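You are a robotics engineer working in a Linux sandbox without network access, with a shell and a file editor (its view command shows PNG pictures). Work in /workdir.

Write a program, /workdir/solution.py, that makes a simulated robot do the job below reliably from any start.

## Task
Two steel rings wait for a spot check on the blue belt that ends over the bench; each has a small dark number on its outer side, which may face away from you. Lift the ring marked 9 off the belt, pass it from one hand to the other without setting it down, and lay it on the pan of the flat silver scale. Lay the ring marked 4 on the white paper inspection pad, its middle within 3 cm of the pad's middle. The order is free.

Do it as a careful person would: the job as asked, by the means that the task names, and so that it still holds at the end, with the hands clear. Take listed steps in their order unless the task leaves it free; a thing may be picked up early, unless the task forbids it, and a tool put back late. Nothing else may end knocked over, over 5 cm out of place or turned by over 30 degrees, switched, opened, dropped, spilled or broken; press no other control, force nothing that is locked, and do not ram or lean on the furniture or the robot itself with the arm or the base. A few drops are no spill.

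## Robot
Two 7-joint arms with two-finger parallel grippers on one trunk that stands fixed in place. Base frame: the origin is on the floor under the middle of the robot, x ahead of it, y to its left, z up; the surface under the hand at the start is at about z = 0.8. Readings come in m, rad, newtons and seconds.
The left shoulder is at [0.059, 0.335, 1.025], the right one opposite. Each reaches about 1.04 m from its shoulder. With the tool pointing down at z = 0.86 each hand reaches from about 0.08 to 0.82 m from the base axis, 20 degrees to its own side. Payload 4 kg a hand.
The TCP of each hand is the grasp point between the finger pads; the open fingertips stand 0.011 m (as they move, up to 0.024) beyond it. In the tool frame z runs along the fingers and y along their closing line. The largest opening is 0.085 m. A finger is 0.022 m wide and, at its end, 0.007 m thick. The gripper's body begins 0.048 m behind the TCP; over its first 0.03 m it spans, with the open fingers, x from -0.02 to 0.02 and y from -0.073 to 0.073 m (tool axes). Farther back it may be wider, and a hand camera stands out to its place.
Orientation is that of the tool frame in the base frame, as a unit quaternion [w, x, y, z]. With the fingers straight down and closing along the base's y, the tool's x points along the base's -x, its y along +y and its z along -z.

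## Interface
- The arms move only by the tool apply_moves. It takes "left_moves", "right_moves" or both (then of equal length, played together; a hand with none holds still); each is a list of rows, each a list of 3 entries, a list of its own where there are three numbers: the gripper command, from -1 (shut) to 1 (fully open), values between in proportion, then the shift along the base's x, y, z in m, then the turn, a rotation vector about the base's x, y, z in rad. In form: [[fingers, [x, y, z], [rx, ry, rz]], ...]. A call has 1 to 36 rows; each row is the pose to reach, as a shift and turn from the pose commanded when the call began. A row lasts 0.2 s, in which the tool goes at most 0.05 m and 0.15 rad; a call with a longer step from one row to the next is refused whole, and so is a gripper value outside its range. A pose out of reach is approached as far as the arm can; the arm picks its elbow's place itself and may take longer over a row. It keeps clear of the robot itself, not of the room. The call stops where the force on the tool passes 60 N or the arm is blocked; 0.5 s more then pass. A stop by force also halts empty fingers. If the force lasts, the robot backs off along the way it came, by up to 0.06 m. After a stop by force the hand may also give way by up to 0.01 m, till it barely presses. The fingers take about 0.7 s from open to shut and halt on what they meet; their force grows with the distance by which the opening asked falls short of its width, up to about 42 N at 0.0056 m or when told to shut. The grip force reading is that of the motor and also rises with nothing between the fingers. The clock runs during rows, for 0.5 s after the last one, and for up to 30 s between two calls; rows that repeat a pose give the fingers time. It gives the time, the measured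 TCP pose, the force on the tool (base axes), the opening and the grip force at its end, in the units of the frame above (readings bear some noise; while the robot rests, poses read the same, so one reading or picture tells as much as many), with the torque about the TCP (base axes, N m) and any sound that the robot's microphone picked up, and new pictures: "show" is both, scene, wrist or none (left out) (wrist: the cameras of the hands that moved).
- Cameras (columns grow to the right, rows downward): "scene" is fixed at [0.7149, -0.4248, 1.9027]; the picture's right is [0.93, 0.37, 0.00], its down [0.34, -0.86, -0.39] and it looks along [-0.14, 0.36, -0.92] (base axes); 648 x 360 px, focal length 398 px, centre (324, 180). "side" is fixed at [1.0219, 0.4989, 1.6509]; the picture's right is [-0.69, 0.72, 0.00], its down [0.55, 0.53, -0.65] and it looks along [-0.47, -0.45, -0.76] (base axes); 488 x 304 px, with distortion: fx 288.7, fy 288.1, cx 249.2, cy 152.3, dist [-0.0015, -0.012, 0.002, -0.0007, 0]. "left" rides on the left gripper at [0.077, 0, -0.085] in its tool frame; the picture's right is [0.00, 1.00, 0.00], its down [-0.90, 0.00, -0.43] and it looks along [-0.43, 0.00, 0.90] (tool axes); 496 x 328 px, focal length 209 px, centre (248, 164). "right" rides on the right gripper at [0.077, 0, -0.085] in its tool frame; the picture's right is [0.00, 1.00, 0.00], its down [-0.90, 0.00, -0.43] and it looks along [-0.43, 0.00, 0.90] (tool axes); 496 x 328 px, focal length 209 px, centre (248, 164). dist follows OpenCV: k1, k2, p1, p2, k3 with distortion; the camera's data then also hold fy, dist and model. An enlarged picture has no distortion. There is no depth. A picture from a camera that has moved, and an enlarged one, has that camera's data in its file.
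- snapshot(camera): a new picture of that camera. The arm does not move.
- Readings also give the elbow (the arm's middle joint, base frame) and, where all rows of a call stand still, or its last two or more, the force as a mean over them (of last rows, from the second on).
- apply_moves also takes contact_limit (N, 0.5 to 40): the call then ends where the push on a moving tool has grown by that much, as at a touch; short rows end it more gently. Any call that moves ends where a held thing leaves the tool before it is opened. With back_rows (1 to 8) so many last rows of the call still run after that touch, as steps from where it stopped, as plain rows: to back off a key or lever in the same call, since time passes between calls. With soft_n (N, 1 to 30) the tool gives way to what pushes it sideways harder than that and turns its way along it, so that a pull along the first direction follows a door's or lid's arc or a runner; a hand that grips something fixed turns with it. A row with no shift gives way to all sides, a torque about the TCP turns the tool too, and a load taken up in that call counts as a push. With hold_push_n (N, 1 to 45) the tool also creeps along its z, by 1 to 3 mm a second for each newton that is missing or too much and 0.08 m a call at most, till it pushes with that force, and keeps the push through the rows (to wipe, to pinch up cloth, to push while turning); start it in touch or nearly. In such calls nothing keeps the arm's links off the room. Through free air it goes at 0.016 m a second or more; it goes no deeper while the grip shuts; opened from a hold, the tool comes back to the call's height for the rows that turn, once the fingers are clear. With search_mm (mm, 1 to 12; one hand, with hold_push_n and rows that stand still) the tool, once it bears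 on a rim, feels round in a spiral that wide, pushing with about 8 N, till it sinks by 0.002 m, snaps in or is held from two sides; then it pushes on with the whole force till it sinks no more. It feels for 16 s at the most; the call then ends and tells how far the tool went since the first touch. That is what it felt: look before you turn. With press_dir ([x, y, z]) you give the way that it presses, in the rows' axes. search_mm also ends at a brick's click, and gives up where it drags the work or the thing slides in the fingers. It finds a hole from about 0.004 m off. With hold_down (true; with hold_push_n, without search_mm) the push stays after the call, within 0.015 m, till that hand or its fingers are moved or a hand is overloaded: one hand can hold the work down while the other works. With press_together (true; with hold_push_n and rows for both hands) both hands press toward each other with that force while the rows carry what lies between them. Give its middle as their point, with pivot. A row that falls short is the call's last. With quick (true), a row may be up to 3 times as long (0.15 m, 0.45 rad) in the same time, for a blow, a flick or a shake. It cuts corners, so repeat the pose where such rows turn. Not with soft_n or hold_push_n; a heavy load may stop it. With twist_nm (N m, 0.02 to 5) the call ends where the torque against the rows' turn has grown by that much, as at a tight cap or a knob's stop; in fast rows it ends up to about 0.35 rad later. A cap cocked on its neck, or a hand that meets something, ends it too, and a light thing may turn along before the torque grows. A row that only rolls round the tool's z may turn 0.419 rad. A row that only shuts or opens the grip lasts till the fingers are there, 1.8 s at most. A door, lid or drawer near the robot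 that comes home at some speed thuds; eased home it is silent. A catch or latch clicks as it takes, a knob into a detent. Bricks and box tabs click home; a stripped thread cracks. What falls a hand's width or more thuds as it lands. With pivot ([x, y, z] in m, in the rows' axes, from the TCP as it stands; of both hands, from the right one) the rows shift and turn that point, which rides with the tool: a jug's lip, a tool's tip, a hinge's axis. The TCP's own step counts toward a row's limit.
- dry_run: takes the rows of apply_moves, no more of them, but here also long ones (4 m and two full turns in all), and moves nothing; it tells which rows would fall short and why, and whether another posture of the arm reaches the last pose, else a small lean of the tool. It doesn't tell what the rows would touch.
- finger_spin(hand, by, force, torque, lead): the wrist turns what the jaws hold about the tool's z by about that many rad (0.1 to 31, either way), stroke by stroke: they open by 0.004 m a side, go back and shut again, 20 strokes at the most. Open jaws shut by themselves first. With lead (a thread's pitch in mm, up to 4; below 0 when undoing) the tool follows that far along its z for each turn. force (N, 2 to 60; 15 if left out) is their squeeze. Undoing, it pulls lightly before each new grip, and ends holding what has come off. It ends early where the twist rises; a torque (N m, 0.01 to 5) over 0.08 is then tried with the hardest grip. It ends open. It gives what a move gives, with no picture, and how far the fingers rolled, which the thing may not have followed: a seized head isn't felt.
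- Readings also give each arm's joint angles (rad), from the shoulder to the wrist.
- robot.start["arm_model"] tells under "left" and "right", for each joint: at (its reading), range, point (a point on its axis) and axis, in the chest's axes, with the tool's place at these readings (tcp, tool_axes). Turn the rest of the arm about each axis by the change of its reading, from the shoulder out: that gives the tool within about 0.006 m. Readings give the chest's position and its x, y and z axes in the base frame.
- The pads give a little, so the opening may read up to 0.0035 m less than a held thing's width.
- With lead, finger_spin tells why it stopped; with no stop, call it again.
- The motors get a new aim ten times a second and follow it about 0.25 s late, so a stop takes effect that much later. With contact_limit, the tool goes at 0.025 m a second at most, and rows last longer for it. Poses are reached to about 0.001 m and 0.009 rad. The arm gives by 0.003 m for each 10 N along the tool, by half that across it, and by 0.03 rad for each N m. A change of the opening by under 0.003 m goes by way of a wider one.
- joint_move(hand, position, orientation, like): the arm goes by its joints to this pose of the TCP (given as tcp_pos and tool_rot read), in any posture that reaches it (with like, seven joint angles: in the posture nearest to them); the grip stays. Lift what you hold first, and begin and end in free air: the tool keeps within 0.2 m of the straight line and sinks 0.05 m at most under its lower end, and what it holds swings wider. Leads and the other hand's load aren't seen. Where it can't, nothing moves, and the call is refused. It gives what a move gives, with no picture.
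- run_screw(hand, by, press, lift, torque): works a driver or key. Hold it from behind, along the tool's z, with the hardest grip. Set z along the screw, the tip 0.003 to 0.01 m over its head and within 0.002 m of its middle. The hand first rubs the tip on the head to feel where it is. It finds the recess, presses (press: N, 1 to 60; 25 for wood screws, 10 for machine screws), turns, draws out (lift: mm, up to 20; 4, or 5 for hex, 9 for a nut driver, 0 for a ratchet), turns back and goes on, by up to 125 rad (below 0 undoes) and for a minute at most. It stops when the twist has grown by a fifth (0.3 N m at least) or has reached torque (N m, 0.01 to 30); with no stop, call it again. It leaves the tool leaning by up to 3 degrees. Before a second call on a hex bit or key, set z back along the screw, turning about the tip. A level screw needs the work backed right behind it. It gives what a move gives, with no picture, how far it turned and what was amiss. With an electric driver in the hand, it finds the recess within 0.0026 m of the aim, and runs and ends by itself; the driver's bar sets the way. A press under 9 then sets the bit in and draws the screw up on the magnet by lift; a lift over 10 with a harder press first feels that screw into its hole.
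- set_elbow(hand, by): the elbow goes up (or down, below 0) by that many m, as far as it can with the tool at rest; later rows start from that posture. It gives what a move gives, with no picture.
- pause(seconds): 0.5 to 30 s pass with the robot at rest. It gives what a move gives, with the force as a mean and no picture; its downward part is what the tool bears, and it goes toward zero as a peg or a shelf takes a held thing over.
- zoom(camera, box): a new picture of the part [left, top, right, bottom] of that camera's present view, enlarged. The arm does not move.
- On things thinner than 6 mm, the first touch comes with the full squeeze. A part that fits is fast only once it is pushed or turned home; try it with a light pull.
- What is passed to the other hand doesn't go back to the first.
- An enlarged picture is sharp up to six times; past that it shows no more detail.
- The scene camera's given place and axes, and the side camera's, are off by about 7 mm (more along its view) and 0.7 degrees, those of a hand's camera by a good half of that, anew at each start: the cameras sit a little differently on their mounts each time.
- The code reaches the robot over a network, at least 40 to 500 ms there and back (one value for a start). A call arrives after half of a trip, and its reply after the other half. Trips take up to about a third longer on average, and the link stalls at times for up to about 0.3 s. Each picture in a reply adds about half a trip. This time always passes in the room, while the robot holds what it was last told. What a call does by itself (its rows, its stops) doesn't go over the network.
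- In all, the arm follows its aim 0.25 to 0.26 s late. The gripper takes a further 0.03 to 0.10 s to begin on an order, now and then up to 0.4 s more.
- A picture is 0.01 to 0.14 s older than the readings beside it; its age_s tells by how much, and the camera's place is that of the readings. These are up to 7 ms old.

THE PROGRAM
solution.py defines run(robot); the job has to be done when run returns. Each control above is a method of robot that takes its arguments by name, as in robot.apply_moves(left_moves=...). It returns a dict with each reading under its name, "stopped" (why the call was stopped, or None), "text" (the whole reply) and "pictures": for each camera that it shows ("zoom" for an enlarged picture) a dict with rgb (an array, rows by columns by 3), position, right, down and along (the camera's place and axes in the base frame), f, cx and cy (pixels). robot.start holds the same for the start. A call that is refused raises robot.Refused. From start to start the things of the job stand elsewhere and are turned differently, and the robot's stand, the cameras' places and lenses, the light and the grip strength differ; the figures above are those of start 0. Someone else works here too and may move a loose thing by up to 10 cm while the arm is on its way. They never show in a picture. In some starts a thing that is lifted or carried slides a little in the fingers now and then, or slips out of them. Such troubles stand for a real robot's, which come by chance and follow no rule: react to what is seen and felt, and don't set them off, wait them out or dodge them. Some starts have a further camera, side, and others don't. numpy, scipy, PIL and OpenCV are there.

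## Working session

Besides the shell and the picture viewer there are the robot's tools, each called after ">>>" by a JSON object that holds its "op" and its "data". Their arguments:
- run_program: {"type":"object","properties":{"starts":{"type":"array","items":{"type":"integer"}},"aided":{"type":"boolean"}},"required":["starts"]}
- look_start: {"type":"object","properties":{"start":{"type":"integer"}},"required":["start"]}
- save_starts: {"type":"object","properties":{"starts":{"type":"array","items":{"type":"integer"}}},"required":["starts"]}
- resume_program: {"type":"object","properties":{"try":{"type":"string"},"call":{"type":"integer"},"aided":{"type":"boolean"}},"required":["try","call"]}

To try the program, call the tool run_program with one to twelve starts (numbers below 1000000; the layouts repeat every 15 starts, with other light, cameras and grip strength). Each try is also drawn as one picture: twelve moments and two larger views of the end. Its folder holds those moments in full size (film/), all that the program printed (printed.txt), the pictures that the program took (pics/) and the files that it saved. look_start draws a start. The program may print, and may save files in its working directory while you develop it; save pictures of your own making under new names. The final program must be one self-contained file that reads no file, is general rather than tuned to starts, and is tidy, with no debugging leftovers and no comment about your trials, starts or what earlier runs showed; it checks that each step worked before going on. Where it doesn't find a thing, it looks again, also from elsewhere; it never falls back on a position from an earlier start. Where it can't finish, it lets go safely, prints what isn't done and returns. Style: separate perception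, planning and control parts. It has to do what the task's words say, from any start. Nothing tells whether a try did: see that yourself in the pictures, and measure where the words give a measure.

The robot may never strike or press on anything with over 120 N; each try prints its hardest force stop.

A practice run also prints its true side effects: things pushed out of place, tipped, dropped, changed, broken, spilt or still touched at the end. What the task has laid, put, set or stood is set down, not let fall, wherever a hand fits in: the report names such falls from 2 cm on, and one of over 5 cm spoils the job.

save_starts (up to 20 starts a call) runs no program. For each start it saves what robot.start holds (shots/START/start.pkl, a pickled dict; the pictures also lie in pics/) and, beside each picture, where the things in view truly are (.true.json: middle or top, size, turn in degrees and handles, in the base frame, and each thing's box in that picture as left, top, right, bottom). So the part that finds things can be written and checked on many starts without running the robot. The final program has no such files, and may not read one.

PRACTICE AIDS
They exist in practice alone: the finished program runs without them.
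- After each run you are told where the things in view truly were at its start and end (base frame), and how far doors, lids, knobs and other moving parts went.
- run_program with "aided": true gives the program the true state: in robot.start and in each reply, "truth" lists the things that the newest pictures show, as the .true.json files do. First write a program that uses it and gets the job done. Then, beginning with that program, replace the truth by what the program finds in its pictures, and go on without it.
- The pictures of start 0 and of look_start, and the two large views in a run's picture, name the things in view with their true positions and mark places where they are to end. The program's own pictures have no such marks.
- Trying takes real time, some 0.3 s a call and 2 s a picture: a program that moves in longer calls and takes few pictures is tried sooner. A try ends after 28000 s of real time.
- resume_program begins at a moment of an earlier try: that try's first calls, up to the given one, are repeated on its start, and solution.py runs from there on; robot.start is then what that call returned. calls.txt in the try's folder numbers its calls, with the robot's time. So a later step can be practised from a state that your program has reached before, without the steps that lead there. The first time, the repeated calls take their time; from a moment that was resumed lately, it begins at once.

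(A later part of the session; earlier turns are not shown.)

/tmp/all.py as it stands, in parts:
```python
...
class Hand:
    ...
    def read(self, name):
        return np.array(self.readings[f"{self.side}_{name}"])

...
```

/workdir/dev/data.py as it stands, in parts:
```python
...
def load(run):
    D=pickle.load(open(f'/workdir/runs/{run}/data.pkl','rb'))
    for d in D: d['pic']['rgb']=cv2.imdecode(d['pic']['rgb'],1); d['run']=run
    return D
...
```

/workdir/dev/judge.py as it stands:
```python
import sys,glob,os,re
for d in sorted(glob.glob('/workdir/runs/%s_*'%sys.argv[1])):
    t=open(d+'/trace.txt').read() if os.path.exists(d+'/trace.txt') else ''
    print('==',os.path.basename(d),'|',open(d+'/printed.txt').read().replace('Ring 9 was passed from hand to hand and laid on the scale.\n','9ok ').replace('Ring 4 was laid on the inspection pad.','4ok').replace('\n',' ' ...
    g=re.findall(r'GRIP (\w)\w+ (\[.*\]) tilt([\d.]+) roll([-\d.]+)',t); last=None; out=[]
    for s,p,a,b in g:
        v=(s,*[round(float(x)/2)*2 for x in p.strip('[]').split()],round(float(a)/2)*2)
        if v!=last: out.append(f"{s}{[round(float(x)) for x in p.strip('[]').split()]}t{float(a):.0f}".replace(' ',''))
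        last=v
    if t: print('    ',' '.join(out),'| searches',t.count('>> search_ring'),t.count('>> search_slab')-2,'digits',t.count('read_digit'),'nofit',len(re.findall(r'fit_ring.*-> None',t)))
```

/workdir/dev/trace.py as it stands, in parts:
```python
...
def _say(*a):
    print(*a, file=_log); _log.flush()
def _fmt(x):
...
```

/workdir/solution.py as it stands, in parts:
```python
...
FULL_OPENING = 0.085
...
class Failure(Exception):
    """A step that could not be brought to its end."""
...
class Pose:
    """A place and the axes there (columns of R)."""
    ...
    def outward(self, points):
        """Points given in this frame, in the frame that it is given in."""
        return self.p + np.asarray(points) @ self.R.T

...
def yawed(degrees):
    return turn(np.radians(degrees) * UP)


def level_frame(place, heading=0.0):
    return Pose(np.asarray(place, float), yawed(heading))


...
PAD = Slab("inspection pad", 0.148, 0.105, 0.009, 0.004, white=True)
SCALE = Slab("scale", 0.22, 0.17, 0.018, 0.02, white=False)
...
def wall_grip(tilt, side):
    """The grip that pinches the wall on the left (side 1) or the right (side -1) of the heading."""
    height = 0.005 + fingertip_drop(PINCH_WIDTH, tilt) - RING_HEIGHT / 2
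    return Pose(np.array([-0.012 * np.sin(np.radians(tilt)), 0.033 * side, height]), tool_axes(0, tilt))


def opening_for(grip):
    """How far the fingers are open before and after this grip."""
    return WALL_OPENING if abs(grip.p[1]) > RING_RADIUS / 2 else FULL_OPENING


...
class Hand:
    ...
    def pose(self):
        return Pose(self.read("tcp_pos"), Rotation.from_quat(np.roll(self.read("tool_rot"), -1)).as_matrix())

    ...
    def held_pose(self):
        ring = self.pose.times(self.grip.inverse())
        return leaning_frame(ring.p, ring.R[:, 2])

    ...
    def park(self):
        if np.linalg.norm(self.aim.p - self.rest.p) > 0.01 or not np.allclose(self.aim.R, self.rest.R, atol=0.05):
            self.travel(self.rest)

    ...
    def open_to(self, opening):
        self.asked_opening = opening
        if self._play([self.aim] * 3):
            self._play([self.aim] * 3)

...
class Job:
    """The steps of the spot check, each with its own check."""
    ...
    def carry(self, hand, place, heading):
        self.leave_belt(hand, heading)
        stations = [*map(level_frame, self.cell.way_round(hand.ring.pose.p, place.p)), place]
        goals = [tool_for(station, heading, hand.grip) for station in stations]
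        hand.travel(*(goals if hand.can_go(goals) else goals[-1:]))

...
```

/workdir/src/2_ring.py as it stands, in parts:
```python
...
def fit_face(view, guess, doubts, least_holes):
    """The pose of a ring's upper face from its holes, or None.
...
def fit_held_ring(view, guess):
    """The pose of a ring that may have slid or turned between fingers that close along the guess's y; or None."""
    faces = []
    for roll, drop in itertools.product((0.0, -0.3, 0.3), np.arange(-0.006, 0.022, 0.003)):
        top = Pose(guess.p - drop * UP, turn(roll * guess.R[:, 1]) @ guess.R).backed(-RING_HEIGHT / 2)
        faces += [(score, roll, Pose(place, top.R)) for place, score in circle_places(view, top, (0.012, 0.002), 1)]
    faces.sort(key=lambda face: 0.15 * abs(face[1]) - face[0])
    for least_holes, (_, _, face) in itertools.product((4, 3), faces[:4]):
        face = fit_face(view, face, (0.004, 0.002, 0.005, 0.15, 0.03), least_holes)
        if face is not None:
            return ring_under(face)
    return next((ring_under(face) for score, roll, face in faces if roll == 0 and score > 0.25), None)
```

View /tmp/m.png

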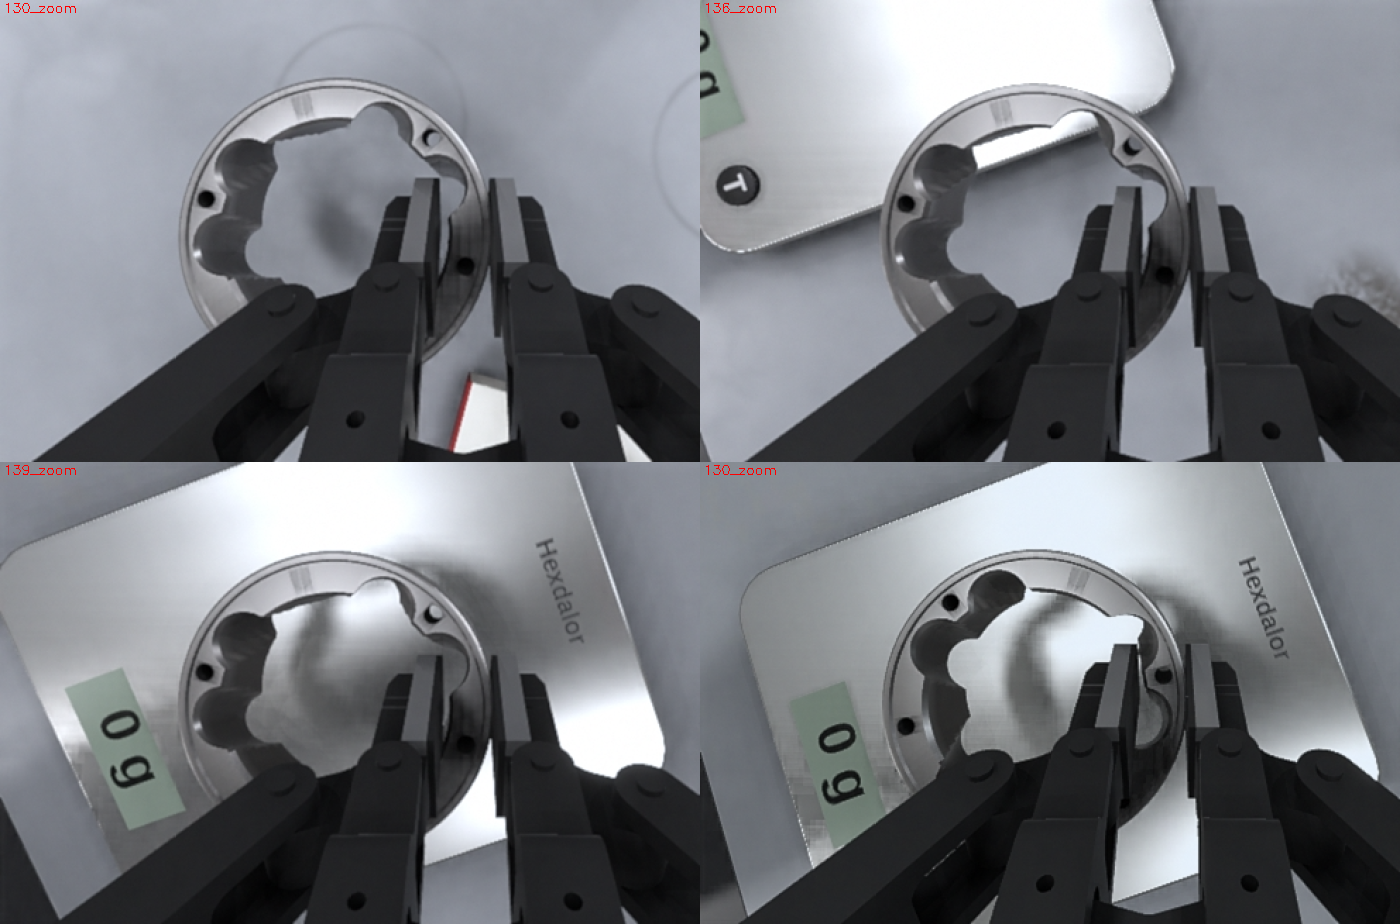

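```bash
cd /workdir; python3 - <<'E'
p='src/2_ring.py'; s=open(p).read()
s=s.replace('''    for least_holes, (_, _, face) in itertools.product((4, 3), faces[:4]):
        face = fit_face(view, face, (0.004, 0.002, 0.005, 0.15, 0.03), least_holes)
''','''    for (least_holes, roll_doubt), (_, _, face) in itertools.product(((4, 0.15), (3, 0.04)), faces[:4]):
        face = fit_face(view, face, (0.004, 0.002, 0.005, roll_doubt, 0.03), least_holes)
''')
open(p,'w').write(s)
E
python3 - <<'E'
import pickle,numpy as np
np.set_printoptions(precision=3,suppress=True)
for l in pickle.load(open('/workdir/dev/layouts.pkl','rb')): print(l[0],np.array(l[1][:2]),np.array(l[2])[:,:2].ravel(),np.array(l[3][:2]),round(l[4]))
E
grep -h -A3 ">> set_down  right" runs/013_*/trace.txt | grep GRIP; grep -h -A5 ">> set_down  right" runs/013_*/trace.txt | grep feel | cut -c1-90
```

```text
1 [0.522 0.29 ] [0.686 0.303 0.824 0.277] [ 0.493 -0.103] 103
2 [0.522 0.29 ] [0.677 0.304 0.881 0.269] [0.494 0.093] -21
3 [0.522 0.29 ] [0.608 0.289 0.834 0.277] [0.493 0.014] -74
4 [0.522 0.29 ] [0.574 0.306 0.959 0.276] [0.454 0.034] 167
5 [0.522 0.29 ] [0.813 0.263 0.927 0.31 ] [ 0.379 -0.035] -178
6 [0.572 0.34 ] [0.721 0.336 0.939 0.355] [0.508 0.033] -18
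7 [0.522 0.34 ] [0.614 0.358 0.89  0.327] [0.468 0.114] -147
8 [0.572 0.29 ] [0.721 0.265 0.872 0.298] [0.426 0.101] 85
9 [0.522 0.34 ] [0.846 0.338 1.018 0.356] [ 0.366 -0.018] 34
10 [0.522 0.29 ] [0.655 0.291 0.815 0.298] [0.506 0.045] 25
11 [0.522 0.29 ] [0.557 0.291 0.828 0.277] [ 0.495 -0.063] -78
12 [0.522 0.29 ] [0.702 0.315 0.985 0.273] [ 0.5   -0.087] 106
13 [0.522 0.34 ] [0.763 0.334 0.951 0.326] [0.452 0.226] -107
14 [0.522 0.24 ] [0.566 0.26  0.866 0.252] [0.366 0.033] -127
0 [0.572 0.24 ] [0.781 0.258 0.928 0.261] [ 0.37  -0.036] -40
    GRIP right [-3.1 -0.   7.2] tilt25.3 roll0.0
    GRIP right [ -4.9 -33.3  21.5] tilt15.7 roll-1.5
    GRIP right [ -6.  -32.3  12. ] tilt29.2 roll-3.3
    GRIP right [ -6.5 -31.5  19.7] tilt23.7 roll-1.1
  R t165.3 rows2 feel [ 0.459 -0.327  0.828] h70 t25 err [ 0.9 -3.9 -8.9] q [-0.8  0.7 -0.
  R t225.0 rows2 feel [ 0.438 -0.287  0.842] h70 t16 err [  0.1  -0.4 -13.2] q [-0.5  0.5 
  R t197.7 rows2 feel [ 0.437 -0.337  0.833] h70 t29 err [  0.2  -0.3 -15.7] q [-0.9  0.6 
  R t160.4 rows2 feel [ 0.437 -0.29   0.841] h70 t24 err [-0.7  0.9 -8.5] q [-0.7  0.6 -0.
```

```bash
cd /workdir; cat > dev/exp.py <<'E'


# ---- forced experiments (aided runs only; not part of the final program)
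import json as _json, pickle as _pickle
_run0 = run
def _force_drop(job, hand, place, heading):
    job.carry(hand, place, heading)
    ring = hand.ring; ring.pose = hand.held_pose()
    _say('EXP drop at', _fmt(ring.pose))
    hand.ring = None; hand.open_to(opening_for(hand.grip) if opening_for(hand.grip) == FULL_OPENING else 0.05); hand.open_to(0.0)
    ring.held, ring.lost = False, True
    raise Failure('forced drop')
def run(robot):
    pads = [t for t in robot.start['truth'] if t['name'] == 'inspection pad'] if isinstance(robot.start['truth'], list) else None
    p = np.array(pads[0]['middle'][:2])
    k = min(_PADS, key=lambda k: np.linalg.norm(p - _PADS[k]))
    for e in _EXPS[k].split():
        print('EXP', e); e = e.split(':')
        if e[0] == 'wall':
            g0 = grips_for
            globals()['grips_for'] = lambda ring, s=int(e[1]), t=int(e[2]): [wall_grip(t, s)] + g0(ring)
        if e[0] == 'noside':
            robot.start['pictures'].pop('side', None)
        if e[0] == 'digits':
            d0, cnt = digit_evidence, [int(e[1])]
            def de(s):
                cnt[0] -= 1
                return 0.0 if cnt[0] >= 0 else d0(s)
            globals()['digit_evidence'] = de
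        if e[0] == 'shift':
            r0 = Job.read_numbers
            def rn(job, e=e, r0=r0):
                r0(job); slab = PAD if e[1] == 'pad' else SCALE; t = job.cell.tops[slab]
                job.cell.tops[slab] = Pose(t.p + [float(e[2]), float(e[3]), 0], t.R @ yawed(15))
            Job.read_numbers = rn
        if e[0] == 'drop':      # drop:ring:hand:frame:x:y:height over frame:heading
            def wrap(name, e=e, todo=[True]):
                f0 = getattr(Job, name)
                def f(job, *a):
                    hand = job.left if e[2] == 'l' else job.right
                    if todo[0] and hand.ring is not None and hand.ring.number == int(e[1]):
                        todo[0] = False; c = job.cell
                        fr = {'belt': c.belt, 'pad': c.tops[PAD], 'scale': c.tops[SCALE], 'ring': level_frame(c.rings[0].pose.p)}[e[3]]
                        if e[2] == 'r': job.left.park()
                        if e[3] == 'belt': job.leave_belt = lambda *a: None
                        try: _force_drop(job, hand, level_frame(fr.outward([float(x) for x in e[4:7]])), float(e[7]))
                        finally: job.__dict__.pop('leave_belt', None)
                    return f0(job, *a)
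                setattr(Job, name, f)
            todo = [True]
            wrap('hand_over', e, todo); wrap('lay', e, todo)
    _run0(robot)
_PADS = {1: [0.493, -0.103], 2: [0.494, 0.093], 3: [0.493, 0.014], 4: [0.454, 0.034], 5: [0.379, -0.035], 6: [0.508, 0.033], 7: [0.468, 0.114], 8: [0.426, 0.101],
         9: [0.366, -0.018], 10: [0.506, 0.045], 11: [0.495, -0.063], 12: [0.5, -0.087], 13: [0.452, 0.226], 14: [0.366, 0.033], 0: [0.37, -0.036]}
E
cat > dev/exp.sh <<'E'
#!/bin/sh
# usage: exp.sh "{1:'wall:-1:28', 2:'...'}"
cd /workdir; (cat src/[0-9]*.py dev/trace.py dev/exp.py; echo "_EXPS = $1") > solution.py; python3 -m py_compile solution.py
E
chmod +x dev/exp.sh; python3 -c "
import pickle,glob
d=pickle.load(open('/workdir/runs/007_start0/data.pkl','rb')); print(type(d['truth']), d['truth'][0])"
dev/exp.sh "{1:'wall:-1:28 noside digits:4', 2:'wall:1:28 shift:pad:-0.06:0.07 shift:scale:0.03:-0.09', 3:'drop:4:l:pad:0:0.062:0.07:-80 drop:9:r:scale:0.02:0.097:0.06:70', 5:'drop:4:l:belt:0.0:0:0.05:-55 drop:9:l:ring:0.03:0.045:0.05:-80'}"
```

```text
Traceback (most recent call last):
  File "<string>", line 3, in <module>
    d=pickle.load(open('/workdir/runs/007_start0/data.pkl','rb')); print(type(d['truth']), d['truth'][0])
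                                                                              ~^^^^^^^^^
TypeError: list indices must be integers or slices, not str
```

>>> {"op": "run_program", "data": {"starts": [1,2,3,5], "aided": true}}

```text
start 1: the program crashed; ended at 0 s after 0 calls; force stops 0; side effects: none; picture: runs/014_start1/film.png
truly, at the start (base frame, m): steel ring middle [0.824, 0.277, 0.893], turned 160.0 degrees; bench scale pan top [0.408, -0.32, 0.818], turned -90.0 degrees; steel ring middle [0.686, 0.303, 0.893], turned 140.0 degrees; inspection pad middle [0.493, -0.103, 0.804], turned 103.0 degrees; height gauge lever middle [0.648, -0.193, 0.938], turned to -0.0 degrees (shut 0.0, open 60.0); bench scale middle [0.39, -0.32, 0.809], turned -90.0 degrees; gauge platen middle [0.65, -0.15, 0.838], slid to -0.0 (shut 0.0, open 0.055)
truly, at the end (base frame, m): steel ring middle [0.824, 0.277, 0.893], turned 160.0 degrees; bench scale pan top [0.408, -0.32, 0.818], turned -90.0 degrees; steel ring middle [0.686, 0.303, 0.893], turned 140.0 degrees; inspection pad middle [0.493, -0.103, 0.804], turned 103.0 degrees; height gauge lever middle [0.648, -0.193, 0.938], turned to -0.0 degrees (shut 0.0, open 60.0); bench scale middle [0.39, -0.32, 0.809], turned -90.0 degrees; gauge platen middle [0.65, -0.15, 0.838], slid to -0.0 (shut 0.0, open 0.055)
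truly, parts that move: height gauge lever turns from 0 (shut) to 60 (open) degrees: -0 at the start, -0 to -0 on the way, -0 at the end; gauge platen slides from 0 (shut) to 55 (open) mm: -0 at the start, -0 to -0 on the way, -0 at the end
Traceback (most recent call last):
  File "solution.py", line 1565, in run
    p = np.array(pads[0]['middle'][:2])
                 ~~~~~~~^^^^^^^^^^
KeyError: 'middle'

start 2: the program crashed; ended at 0 s after 0 calls; force stops 0; side effects: none; picture: runs/014_start2/film.png
truly, at the start (base frame, m): steel ring middle [0.881, 0.269, 0.893], turned -174.0 degrees; bench scale pan top [0.408, -0.32, 0.818], turned -90.0 degrees; steel ring middle [0.677, 0.304, 0.893], turned 60.0 degrees; inspection pad middle [0.494, 0.093, 0.804], turned -21.0 degrees; height gauge lever middle [0.648, -0.193, 0.938], turned to -0.0 degrees (shut 0.0, open 60.0); gauge platen middle [0.65, -0.15, 0.838], slid to -0.0 (shut 0.0, open 0.055); height gauge middle [0.67, -0.15, 0.905], turned -90.0 degrees; bench scale middle [0.39, -0.32, 0.809], turned -90.0 degrees; height gauge zero button middle [0.735, -0.105, 0.839], slid to -0.0 (shut 0.0, open 0.004); rubber stamp middle [0.67, -0.295, 0.839], turned -90.0 degrees; bench scale tare button middle [0.304, -0.375, 0.819], slid to -0.0 (shut 0.0, open 0.002)
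truly, at the end (base frame, m): steel ring middle [0.881, 0.269, 0.893], turned -174.0 degrees; bench scale pan top [0.408, -0.32, 0.818], turned -90.0 degrees; steel ring middle [0.677, 0.304, 0.893], turned 60.0 degrees; inspection pad middle [0.494, 0.093, 0.804], turned -21.0 degrees; height gauge lever middle [0.648, -0.193, 0.938], turned to -0.0 degrees (shut 0.0, open 60.0); gauge platen middle [0.65, -0.15, 0.838], slid to -0.0 (shut 0.0, open 0.055); height gauge middle [0.67, -0.15, 0.905], turned -90.0 degrees; bench scale middle [0.39, -0.32, 0.809], turned -90.0 degrees; height gauge zero button middle [0.735, -0.105, 0.839], slid to -0.0 (shut 0.0, open 0.004); rubber stamp middle [0.67, -0.295, 0.839], turned -90.0 degrees; bench scale tare button middle [0.304, -0.375, 0.819], slid to -0.0 (shut 0.0, open 0.002)
truly, parts that move: height gauge lever turns from 0 (shut) to 60 (open) degrees: -0 at the start, -0 to -0 on the way, -0 at the end; gauge platen slides from 0 (shut) to 55 (open) mm: -0 at the start, -0 to -0 on the way, -0 at the end; height gauge zero button slides from 0 (shut) to 4 (open) mm: -0 at the start, -0 to -0 on the way, -0 at the end; bench scale tare button slides from 0 (shut) to 2 (open) mm: -0 at the start, -0 to -0 on the way, -0 at the end
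Traceback (most recent call last):
  File "solution.py", line 1565, in run
    p = np.array(pads[0]['middle'][:2])
                 ~~~~~~~^^^^^^^^^^
KeyError: 'middle'

start 3: the program crashed; ended at 0 s after 0 calls; force stops 0; side effects: none; picture: runs/014_start3/film.png
truly, at the start (base frame, m): steel ring middle [0.834, 0.277, 0.893], turned 87.0 degrees; bench scale pan top [0.408, -0.32, 0.818], turned -90.0 degrees; steel ring middle [0.608, 0.289, 0.893], turned -14.0 degrees; inspection pad middle [0.493, 0.014, 0.804], turned -74.0 degrees; height gauge lever middle [0.648, -0.193, 0.938], turned to -0.0 degrees (shut 0.0, open 60.0); bench scale middle [0.39, -0.32, 0.809], turned -90.0 degrees; gauge platen middle [0.65, -0.15, 0.838], slid to -0.0 (shut 0.0, open 0.055); height gauge middle [0.67, -0.15, 0.905], turned -90.0 degrees; bench scale tare button middle [0.304, -0.375, 0.819], slid to -0.0 (shut 0.0, open 0.002); rubber stamp middle [0.67, -0.295, 0.839], turned -90.0 degrees; height gauge zero button middle [0.735, -0.105, 0.839], slid to -0.0 (shut 0.0, open 0.004); gauge start button middle [0.775, -0.295, 0.864], slid to -0.0 (shut 0.0, open 0.004); tool drawer middle [0.403, -0.33, 0.687], slid to 0.0 (shut 0.0, open 0.36)
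truly, at the end (base frame, m): steel ring middle [0.834, 0.277, 0.893], turned 87.0 degrees; bench scale pan top [0.408, -0.32, 0.818], turned -90.0 degrees; steel ring middle [0.608, 0.289, 0.893], turned -14.0 degrees; inspection pad middle [0.493, 0.014, 0.804], turned -74.0 degrees; height gauge lever middle [0.648, -0.193, 0.938], turned to -0.0 degrees (shut 0.0, open 60.0); bench scale middle [0.39, -0.32, 0.809], turned -90.0 degrees; gauge platen middle [0.65, -0.15, 0.838], slid to -0.0 (shut 0.0, open 0.055); height gauge middle [0.67, -0.15, 0.905], turned -90.0 degrees; bench scale tare button middle [0.304, -0.375, 0.819], slid to -0.0 (shut 0.0, open 0.002); rubber stamp middle [0.67, -0.295, 0.839], turned -90.0 degrees; height gauge zero button middle [0.735, -0.105, 0.839], slid to -0.0 (shut 0.0, open 0.004); gauge start button middle [0.775, -0.295, 0.864], slid to -0.0 (shut 0.0, open 0.004); tool drawer middle [0.403, -0.33, 0.687], slid to 0.0 (shut 0.0, open 0.36)
truly, parts that move: height gauge lever turns from 0 (shut) to 60 (open) degrees: -0 at the start, -0 to -0 on the way, -0 at the end; gauge platen slides from 0 (shut) to 55 (open) mm: -0 at the start, -0 to -0 on the way, -0 at the end; bench scale tare button slides from 0 (shut) to 2 (open) mm: -0 at the start, -0 to -0 on the way, -0 at the end; height gauge zero button slides from 0 (shut) to 4 (open) mm: -0 at the start, -0 to -0 on the way, -0 at the end; gauge start button slides from 0 (shut) to 4 (open) mm: -0 at the start, -0 to -0 on the way, -0 at the end; tool drawer slides from 0 (shut) to 360 (open) mm: 0 at the start, 0 to 0 on the way, 0 at the end
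Traceback (most recent call last):
  File "solution.py", line 1565, in run
    p = np.array(pads[0]['middle'][:2])
                 ~~~~~~~^^^^^^^^^^
KeyError: 'middle'

start 5: the program crashed; ended at 0 s after 0 calls; force stops 0; side effects: none; picture: runs/014_start5/film.png
truly, at the start (base frame, m): steel ring middle [0.927, 0.31, 0.893], turned -47.0 degrees; bench scale pan top [0.408, -0.32, 0.818], turned -90.0 degrees; steel ring middle [0.813, 0.263, 0.893], turned -92.0 degrees; inspection pad middle [0.379, -0.035, 0.804], turned -178.0 degrees; height gauge lever middle [0.648, -0.193, 0.938], turned to -0.0 degrees (shut 0.0, open 60.0); gauge platen middle [0.65, -0.15, 0.838], slid to -0.0 (shut 0.0, open 0.055); height gauge middle [0.67, -0.15, 0.905], turned -90.0 degrees; bench scale middle [0.39, -0.32, 0.809], turned -90.0 degrees; height gauge zero button middle [0.735, -0.105, 0.839], slid to -0.0 (shut 0.0, open 0.004); rubber stamp middle [0.67, -0.295, 0.839], turned -90.0 degrees; bench scale tare button middle [0.304, -0.375, 0.819], slid to -0.0 (shut 0.0, open 0.002)
truly, at the end (base frame, m): steel ring middle [0.927, 0.31, 0.893], turned -47.0 degrees; bench scale pan top [0.408, -0.32, 0.818], turned -90.0 degrees; steel ring middle [0.813, 0.263, 0.893], turned -92.0 degrees; inspection pad middle [0.379, -0.035, 0.804], turned -178.0 degrees; height gauge lever middle [0.648, -0.193, 0.938], turned to -0.0 degrees (shut 0.0, open 60.0); gauge platen middle [0.65, -0.15, 0.838], slid to -0.0 (shut 0.0, open 0.055); height gauge middle [0.67, -0.15, 0.905], turned -90.0 degrees; bench scale middle [0.39, -0.32, 0.809], turned -90.0 degrees; height gauge zero button middle [0.735, -0.105, 0.839], slid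 to -0.0 (shut 0.0, open 0.004); rubber stamp middle [0.67, -0.295, 0.839], turned -90.0 degrees; bench scale tare button middle [0.304, -0.375, 0.819], slid to -0.0 (shut 0.0, open 0.002)
truly, parts that move: height gauge lever turns from 0 (shut) to 60 (open) degrees: -0 at the start, -0 to -0 on the way, -0 at the end; gauge platen slides from 0 (shut) to 55 (open) mm: -0 at the start, -0 to -0 on the way, -0 at the end; height gauge zero button slides from 0 (shut) to 4 (open) mm: -0 at the start, -0 to -0 on the way, -0 at the end; bench scale tare button slides from 0 (shut) to 2 (open) mm: -0 at the start, -0 to -0 on the way, -0 at the end
Traceback (most recent call last):
  File "solution.py", line 1565, in run
    p = np.array(pads[0]['middle'][:2])
                 ~~~~~~~^^^^^^^^^^
KeyError: 'middle'
```

```bash
cd /workdir; sed -i "s/pads\[0\]\['middle'\]/pads[0]['centre']/" dev/exp.py; dev/exp.sh "{1:'wall:-1:28 noside digits:4', 2:'wall:1:28 shift:pad:-0.06:0.07 shift:scale:0.03:-0.09', 3:'drop:4:l:pad:0:0.062:0.07:-80 drop:9:r:scale:0.02:0.097:0.06:70', 5:'drop:4:l:belt:0.0:0:0.05:-55 drop:9:l:ring:0.03:0.045:0.05:-80'}"
```

```text
(no output)
```

>>> {"op": "run_program", "data": {"starts": [1,2,3,5], "aided": true}}

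```text
start 1: the program ran to its end; ended at 51 s after 26 calls; force stops 0; side effects: none; picture: runs/015_start1/film.png
truly, at the start (base frame, m): steel ring middle [0.824, 0.277, 0.893], turned 160.0 degrees; bench scale pan top [0.408, -0.32, 0.818], turned -90.0 degrees; steel ring middle [0.686, 0.303, 0.893], turned 140.0 degrees; inspection pad middle [0.493, -0.103, 0.804], turned 103.0 degrees; height gauge lever middle [0.648, -0.193, 0.938], turned to -0.0 degrees (shut 0.0, open 60.0); bench scale middle [0.39, -0.32, 0.809], turned -90.0 degrees; gauge platen middle [0.65, -0.15, 0.838], slid to -0.0 (shut 0.0, open 0.055)
truly, at the end (base frame, m): steel ring middle [0.824, 0.277, 0.893], turned 160.0 degrees; bench scale pan top [0.408, -0.32, 0.818], turned -90.0 degrees; steel ring middle [0.686, 0.303, 0.893], turned 140.0 degrees; inspection pad middle [0.493, -0.103, 0.804], turned 103.0 degrees; bench scale middle [0.39, -0.32, 0.809], turned -90.0 degrees; bench scale tare button middle [0.304, -0.375, 0.819], slid to -0.0 (shut 0.0, open 0.002); height gauge lever middle [0.648, -0.193, 0.938], turned to -0.0 degrees (shut 0.0, open 60.0); rubber stamp middle [0.67, -0.295, 0.839], turned -90.0 degrees; nail brush middle [0.7, -0.41, 0.817], turned -88.0 degrees; air valve middle [0.592, -0.65, 0.86], turned to 0.0 degrees (shut 0.0, open 90.0); gauge platen middle [0.65, -0.15, 0.838], slid to -0.0 (shut 0.0, open 0.055); height gauge middle [0.67, -0.15, 0.905], turned -90.0 degrees; sponge middle [0.675, -0.535, 0.816]
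truly, parts that move: height gauge lever turns from 0 (shut) to 60 (open) degrees: -0 at the start, -0 to -0 on the way, -0 at the end; gauge platen slides from 0 (shut) to 55 (open) mm: -0 at the start, -0 to -0 on the way, -0 at the end; bench scale tare button slides from 0 (shut) to 2 (open) mm: -0 at the start, -0 to -0 on the way, -0 at the end; air valve turns from 0 (shut) to 90 (open) degrees: 0 at the start, 0 to 0 on the way, 0 at the end; mastering button slides from 0 (shut) to 4 (open) mm: -0 at the start, -0 to -0 on the way, -0 at the end; height gauge zero button slides from 0 (shut) to 4 (open) mm: -0 at the start, -0 to -0 on the way, -0 at the end; ramp roller turns from 0 (shut) to 360 (open) degrees: 0 at the start, 0 to 0 on the way, 0 at the end; ramp roller turns from 0 (shut) to 360 (open) degrees: 0 at the start, 0 to 0 on the way, 0 at the end
EXP wall:-1:28
EXP noside
EXP digits:4
Stopped: a move of the left hand was refused: it found no way there; nothing moved.
Not done: ring 9 was not passed from hand to hand and laid on the scale.
Not done: ring 4 was not laid on the inspection pad.

start 2: the program ran to its end; ended at 166 s after 97 calls; force stops 0; side effects: none; picture: runs/015_start2/film.png
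truly, at the start (base frame, m): steel ring middle [0.881, 0.269, 0.893], turned -174.0 degrees; bench scale pan top [0.408, -0.32, 0.818], turned -90.0 degrees; steel ring middle [0.677, 0.304, 0.893], turned 60.0 degrees; inspection pad middle [0.494, 0.093, 0.804], turned -21.0 degrees; height gauge lever middle [0.648, -0.193, 0.938], turned to -0.0 degrees (shut 0.0, open 60.0); gauge platen middle [0.65, -0.15, 0.838], slid to -0.0 (shut 0.0, open 0.055); height gauge middle [0.67, -0.15, 0.905], turned -90.0 degrees; bench scale middle [0.39, -0.32, 0.809], turned -90.0 degrees; height gauge zero button middle [0.735, -0.105, 0.839], slid to -0.0 (shut 0.0, open 0.004); rubber stamp middle [0.67, -0.295, 0.839], turned -90.0 degrees; bench scale tare button middle [0.304, -0.375, 0.819], slid to -0.0 (shut 0.0, open 0.002)
truly, at the end (base frame, m): steel ring middle [0.407, -0.322, 0.831], turned 74.0 degrees; bench scale pan top [0.408, -0.32, 0.818], turned -90.0 degrees; steel ring middle [0.494, 0.093, 0.822], turned 52.0 degrees; inspection pad middle [0.494, 0.093, 0.804], turned -21.0 degrees; bench scale middle [0.39, -0.32, 0.809], turned -90.0 degrees; bench scale tare button middle [0.304, -0.375, 0.819], slid to -0.0 (shut 0.0, open 0.002); height gauge lever middle [0.648, -0.193, 0.938], turned to -0.0 degrees (shut 0.0, open 60.0); rubber stamp middle [0.67, -0.295, 0.839], turned -90.0 degrees; nail brush middle [0.7, -0.41, 0.817], turned -88.0 degrees; air valve middle [0.592, -0.65, 0.86], turned to 0.0 degrees (shut 0.0, open 90.0); gauge platen middle [0.65, -0.15, 0.838], slid to -0.0 (shut 0.0, open 0.055); height gauge middle [0.67, -0.15, 0.905], turned -90.0 degrees; sponge middle [0.675, -0.535, 0.816]
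truly, parts that move: height gauge lever turns from 0 (shut) to 60 (open) degrees: -0 at the start, -0 to -0 on the way, -0 at the end; gauge platen slides from 0 (shut) to 55 (open) mm: -0 at the start, -0 to -0 on the way, -0 at the end; height gauge zero button slides from 0 (shut) to 4 (open) mm: -0 at the start, -0 to -0 on the way, -0 at the end; bench scale tare button slides from 0 (shut) to 2 (open) mm: -0 at the start, -0 to -0 on the way, -0 at the end; air valve turns from 0 (shut) to 90 (open) degrees: 0 at the start, 0 to 0 on the way, 0 at the end; ramp roller turns from 0 (shut) to 360 (open) degrees: 0 at the start, 0 to 0 on the way, 0 at the end; ramp roller turns from 0 (shut) to 360 (open) degrees: 0 at the start, 0 to 0 on the way, 0 at the end; ramp roller turns from 0 (shut) to 360 (open) degrees: 0 at the start, 0 to 0 on the way, 0 at the end
EXP wall:1:28
EXP shift:pad:-0.06:0.07
EXP shift:scale:0.03:-0.09
Ring 9 was passed from hand to hand and laid on the scale.
Ring 4 was laid on the inspection pad.

start 3: the program ran to its end; ended at 258 s after 158 calls; force stops 0; side effects: none; picture: runs/015_start3/film.png
truly, at the start (base frame, m): steel ring middle [0.834, 0.277, 0.893], turned 87.0 degrees; bench scale pan top [0.408, -0.32, 0.818], turned -90.0 degrees; steel ring middle [0.608, 0.289, 0.893], turned -14.0 degrees; inspection pad middle [0.493, 0.014, 0.804], turned -74.0 degrees; height gauge lever middle [0.648, -0.193, 0.938], turned to -0.0 degrees (shut 0.0, open 60.0); bench scale middle [0.39, -0.32, 0.809], turned -90.0 degrees; gauge platen middle [0.65, -0.15, 0.838], slid to -0.0 (shut 0.0, open 0.055); height gauge middle [0.67, -0.15, 0.905], turned -90.0 degrees; bench scale tare button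 middle [0.304, -0.375, 0.819], slid to -0.0 (shut 0.0, open 0.002); rubber stamp middle [0.67, -0.295, 0.839], turned -90.0 degrees; height gauge zero button middle [0.735, -0.105, 0.839], slid to -0.0 (shut 0.0, open 0.004); gauge start button middle [0.775, -0.295, 0.864], slid to -0.0 (shut 0.0, open 0.004); tool drawer middle [0.403, -0.33, 0.687], slid to 0.0 (shut 0.0, open 0.36)
truly, at the end (base frame, m): steel ring middle [0.407, -0.319, 0.831], turned 35.0 degrees; bench scale pan top [0.408, -0.32, 0.818], turned -90.0 degrees; steel ring middle [0.493, 0.015, 0.822], turned 165.0 degrees; inspection pad middle [0.493, 0.014, 0.804], turned -74.0 degrees; bench scale middle [0.39, -0.32, 0.809], turned -90.0 degrees; bench scale tare button middle [0.304, -0.375, 0.819], slid to -0.0 (shut 0.0, open 0.002); height gauge lever middle [0.648, -0.193, 0.938], turned to -0.0 degrees (shut 0.0, open 60.0); rubber stamp middle [0.67, -0.295, 0.839], turned -90.0 degrees; nail brush middle [0.7, -0.41, 0.817], turned -88.0 degrees; air valve middle [0.592, -0.65, 0.86], turned to 0.0 degrees (shut 0.0, open 90.0); gauge platen middle [0.65, -0.15, 0.838], slid to -0.0 (shut 0.0, open 0.055); height gauge middle [0.67, -0.15, 0.905], turned -90.0 degrees; sponge middle [0.675, -0.535, 0.816]
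truly, parts that move: height gauge lever turns from 0 (shut) to 60 (open) degrees: -0 at the start, -0 to -0 on the way, -0 at the end; gauge platen slides from 0 (shut) to 55 (open) mm: -0 at the start, -0 to -0 on the way, -0 at the end; bench scale tare button slides from 0 (shut) to 2 (open) mm: -0 at the start, -0 to -0 on the way, -0 at the end; height gauge zero button slides from 0 (shut) to 4 (open) mm: -0 at the start, -0 to -0 on the way, -0 at the end; gauge start button slides from 0 (shut) to 4 (open) mm: -0 at the start, -0 to -0 on the way, -0 at the end; tool drawer slides from 0 (shut) to 360 (open) mm: 0 at the start, 0 to 0 on the way, 0 at the end; air valve turns from 0 (shut) to 90 (open) degrees: 0 at the start, 0 to 0 on the way, 0 at the end; mastering button slides from 0 (shut) to 4 (open) mm: -0 at the start, -0 to -0 on the way, -0 at the end
EXP drop:4:l:pad:0:0.062:0.07:-80
EXP drop:9:r:scale:0.02:0.097:0.06:70
Ring 4: the ring slipped out of the left hand.
Ring 9: the ring slipped out of the left hand.
Ring 9: the ring slipped out of the left hand.
Ring 9: forced drop.
Ring 9 was passed from hand to hand and laid on the scale.
Ring 4 was laid on the inspection pad.

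start 5: the program ran to its end; ended at 237 s after 134 calls; force stops 0; side effects: none; picture: runs/015_start5/film.png
truly, at the start (base frame, m): steel ring middle [0.927, 0.31, 0.893], turned -47.0 degrees; bench scale pan top [0.408, -0.32, 0.818], turned -90.0 degrees; steel ring middle [0.813, 0.263, 0.893], turned -92.0 degrees; inspection pad middle [0.379, -0.035, 0.804], turned -178.0 degrees; height gauge lever middle [0.648, -0.193, 0.938], turned to -0.0 degrees (shut 0.0, open 60.0); gauge platen middle [0.65, -0.15, 0.838], slid to -0.0 (shut 0.0, open 0.055); height gauge middle [0.67, -0.15, 0.905], turned -90.0 degrees; bench scale middle [0.39, -0.32, 0.809], turned -90.0 degrees; height gauge zero button middle [0.735, -0.105, 0.839], slid to -0.0 (shut 0.0, open 0.004); rubber stamp middle [0.67, -0.295, 0.839], turned -90.0 degrees; bench scale tare button middle [0.304, -0.375, 0.819], slid to -0.0 (shut 0.0, open 0.002)
truly, at the end (base frame, m): steel ring middle [0.41, -0.321, 0.831], turned -106.0 degrees; bench scale pan top [0.408, -0.32, 0.818], turned -90.0 degrees; steel ring middle [0.376, -0.034, 0.822], turned 144.0 degrees; inspection pad middle [0.379, -0.035, 0.804], turned -178.0 degrees; bench scale middle [0.39, -0.32, 0.809], turned -90.0 degrees; bench scale tare button middle [0.304, -0.375, 0.819], slid to -0.0 (shut 0.0, open 0.002); height gauge lever middle [0.648, -0.193, 0.938], turned to -0.0 degrees (shut 0.0, open 60.0); rubber stamp middle [0.67, -0.295, 0.839], turned -90.0 degrees; nail brush middle [0.7, -0.41, 0.817], turned -88.0 degrees; air valve middle [0.592, -0.65, 0.86], turned to 0.0 degrees (shut 0.0, open 90.0); gauge platen middle [0.65, -0.15, 0.838], slid to -0.0 (shut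 0.0, open 0.055); height gauge middle [0.67, -0.15, 0.905], turned -90.0 degrees; sponge middle [0.675, -0.535, 0.816]
truly, parts that move: height gauge lever turns from 0 (shut) to 60 (open) degrees: -0 at the start, -0 to -0 on the way, -0 at the end; gauge platen slides from 0 (shut) to 55 (open) mm: -0 at the start, -0 to -0 on the way, -0 at the end; height gauge zero button slides from 0 (shut) to 4 (open) mm: -0 at the start, -0 to -0 on the way, -0 at the end; bench scale tare button slides from 0 (shut) to 2 (open) mm: -0 at the start, -0 to -0 on the way, -0 at the end; air valve turns from 0 (shut) to 90 (open) degrees: 0 at the start, 0 to 0 on the way, 0 at the end; mastering button slides from 0 (shut) to 4 (open) mm: -0 at the start, -0 to -0 on the way, -0 at the end; ramp roller turns from 0 (shut) to 360 (open) degrees: 0 at the start, 0 to 0 on the way, 0 at the end; ramp roller turns from 0 (shut) to 360 (open) degrees: 0 at the start, 0 to 0 on the way, 0 at the end
EXP drop:4:l:belt:0.0:0:0.05:-55
EXP drop:9:l:ring:0.03:0.045:0.05:-80
Ring 4: forced drop.
Ring 9: forced drop.
Ring 9 was passed from hand to hand and laid on the scale.
Ring 4 was laid on the inspection pad.
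```

```bash
cd /workdir; python3 dev/judge.py 015; grep -E "^  [LR] |REFUSED|read_digit|>>" runs/015_start1/trace.txt | cut -c1-200; echo; grep -E "EXP|>> (search_ring|pick)|choose_grip|fit_ring" runs/015_start5/trace.txt runs/015_start3/trace.txt -h | cut -c1-190 | grep -A5 EXP
```

```text
== 015_start1 | EXP wall:-1:28 EXP noside EXP digits:4 Stopped: a move of the left hand was refused: it found no way there; nothing moved. Not done: ring 9 was not passed from hand to hand and laid on the scale. Not done: ring 4 was not laid on the inspection pad. 
      | searches 0 0 digits 7 nofit 0
== 015_start2 | EXP wall:1:28 EXP shift:pad:-0.06:0.07 EXP shift:scale:0.03:-0.09 9ok 4ok 
     l[-6,33,18]t28 l[-6,33,17]t26 l[-6,33,19]t29 l[-6,33,18]t28 r[-7,32,17]t42 | searches 0 0 digits 6 nofit 0
== 015_start3 | EXP drop:4:l:pad:0:0.062:0.07:-80 EXP drop:9:r:scale:0.02:0.097:0.06:70 Ring 4: the ring slipped out of the left hand. Ring 9: the ring slipped out of the left hand. Ring 9: the ring slipped out of the left hand. Ring 9: forced drop. 9ok 4ok 
     l[-2,0,12]t24 l[-4,0,8]t53 l[-4,0,8]t53 r[-6,-32,15]t28 r[-3,0,7]t24 r[-4,0,12]t24 | searches 4 0 digits 8 nofit 1
== 015_start5 | EXP drop:4:l:belt:0.0:0:0.05:-55 EXP drop:9:l:ring:0.03:0.045:0.05:-80 Ring 4: forced drop. Ring 9: forced drop. 9ok 4ok 
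     l[-2,0,7]t25 l[-5,0,7]t53 r[-6,-33,17]t28 r[-6,-33,17]t27 r[-6,-33,17]t27 | searches 3 0 digits 6 nofit 1
  R t6.3 call  [ 0.42 -0.37  1.14] h70 t28 err [-0.2 -0.2 -0.3] q [-1.   0.1 -0.6  1.6 -0.4  1.5  1.7] el1.44 w0.0851 F [-0.1 -0.1  0.2]  
  L t15.7 call  [0.64 0.3  1.24] h0 t36 err [-0.3 -0.4 -0.3] q [ 0.1  0.2  0.   1.2  0.   1.1 -0.1] el1.44 w0.0849 F [0.1 0.1 0.1]  
>> survey_belt 
  L t18.2 rows5  [0.595 0.293 1.24 ] h0 t36 err [-1.7  0.3  0.9] q [ 0.1  0.1  0.   1.3  0.1  1.1 -0.1] el1.44 w0.0849 F [0.5 0.2 0.9]  
  L t20.0 rows4  [0.615 0.293 1.23 ] h0 t36 err [-1.9 -0.5  0.4] q [ 0.1  0.2  0.   1.3  0.1  1.1 -0.1] el1.44 w0.0849 F [-0.3 -0.5  0.2]  
>> search_slab  inspection pad
>> search_slab  scale
>> read_numbers 
    read_digit  P[0.688 0.304 0.894]lean0.7h-0 -> {4: 0.2, 9: 0.23} (0.1s)
    read_digit  P[0.826 0.279 0.895]lean0.4h-0 -> {4: 0.16, 9: 0.11} (0.0s)
    read_digit  P[0.674 0.304 0.9  ]lean0.5h0 -> {4: 0.16, 9: 0.2} (0.0s)
    read_digit  P[0.812 0.278 0.899]lean0.6h0 -> {4: 0.27, 9: 0.26} (0.0s)
  L t30.8 rows14  [0.482 0.303 1.004] h0 t45 err [-0.5 -0.7  0.8] q [-1.2 -0.  -1.3  2.4 -0.1 -0.   0. ] el1.44 w0.0849 F [ 0.6  0.1 -0.3]  
    read_digit  P[0.686 0.304 0.894]lean0.4h-0 -> {4: 0.19, 9: 0.17} (0.0s)
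  L t35.4 rows14  [0.656 0.098 1.004] h25 t45 err [-0.1 -0.5  0.5] q [-1.9 -0.9 -1.9  1.4 -0.4  0.7 -0.6] el1.28 w0.0849 F [ 0.7 -0.8  0.3]  
  L t38.4 call0.0900493033826657  [0.656 0.098 1.004] h25 t45 err [-0.2 -0.4  0.6] q [-2.2 -0.6 -2.6  1.5  0.5  0.7 -1.3] el1.36 w0.0849 F [0.  0.6 0.2]  
    read_digit  P[0.686 0.303 0.893]lean0.5h-0 -> {4: 0.16, 9: 0.16} (0.0s)
    read_digit  P[0.824 0.277 0.894]lean0.4h-0 -> {4: 0.2, 9: 0.25} (0.0s)
  L t41.7 rows5  [0.656 0.098 1.13 ] h25 t45 err [ 0.4 -1.1  0. ] q [-2.2 -0.5 -2.6  1.2  0.4  1.  -1.1] el1.38 w0.0849 F [ 0.9 -0.1  0.6]  
  REFUSED a move of the left hand was refused: it found no way there; nothing moved
  L t49.5 call  [0.64 0.3  1.24] h0 t36 err [-0.3  0.2  0.3] q [ 0.1  0.2 -0.   1.2  0.1  1.1 -0.1] el1.43 w0.0849 F [0.1 0.2 0.1]  
  L t51.0 rows4  [0.64 0.3  1.24] h0 t36 err [-0.1  0.  -0.1] q [ 0.1  0.2 -0.   1.2  0.1  1.1 -0.1] el1.43 w0.0849 F [-0.2 -0.1 -0.1]  

EXP drop at P[0.519 0.289 0.929]lean0.2h-0
>> pick  left ring4@P[0.519 0.289 0.929]lean0.2h-0
>> search_ring  left ring4@P[0.519 0.289 0.929]lean0.2h-0
    fit_ring  P[0.548 0.307 0.893]lean0.0h0 0.015 -> P[0.546 0.308 0.9  ]lean11.4h0 (0.1s)
    choose_grip  left ring4@P[0.546 0.308 0.9  ]lean11.4h0 -> [40.000,P[-0.002  0.     0.007]lean155.0h0,[P[0.449 0.291 0.937]lean155.0h-70,P[ 0.368 -0.03   0.861]lean155.0h-80,P[ 0.368 -0.0
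    fit_ring  P[0.546 0.308 0.9  ]lean11.4h0 0.020 -> P[0.548 0.309 0.899]lean11.4h-0 (0.1s)
--
EXP drop at P[0.407 0.012 0.872]lean0.1h-0
>> pick  left ring9@P[0.407 0.012 0.872]lean0.1h-0
>> search_ring  left ring9@P[0.407 0.012 0.872]lean0.1h-0
    fit_ring  P[0.421 0.036 0.818]lean0.0h0 0.015 -> P[0.42  0.035 0.819]lean9.6h0 (0.1s)
    choose_grip  left ring9@P[0.42  0.035 0.819]lean9.6h0 -> [-80,P[-0.004  0.     0.007]lean127.0h0,[P[0.409 0.144 0.865]lean127.0h-80]] (0.3s)
    fit_ring  P[0.42  0.035 0.819]lean9.6h0 0.020 -> P[0.421 0.034 0.819]lean9.2h0 (0.1s)
--
EXP drop at P[ 0.384 -0.238  0.88 ]lean0.3h-0
>> pick  right ring9@P[ 0.384 -0.238  0.88 ]lean0.3h-0
>> search_ring  right ring9@P[ 0.384 -0.238  0.88 ]lean0.3h-0
    fit_ring  P[ 0.398 -0.215  0.818]lean0.0h0 0.015 -> None (0.0s)
    fit_ring  P[ 0.397 -0.216  0.831]lean0.0h0 0.015 -> P[ 0.398 -0.214  0.823]lean18.5h-0 (0.1s)
    choose_grip  right ring9@P[ 0.398 -0.214  0.823]lean18.5h-0 -> [90,P[-0.002  0.     0.007]lean155.0h0,[P[ 0.385 -0.338  0.87 ]lean155.0h90,P[ 0.385 -0.338  0.838]lean155.0h90]] (0.3s)
```

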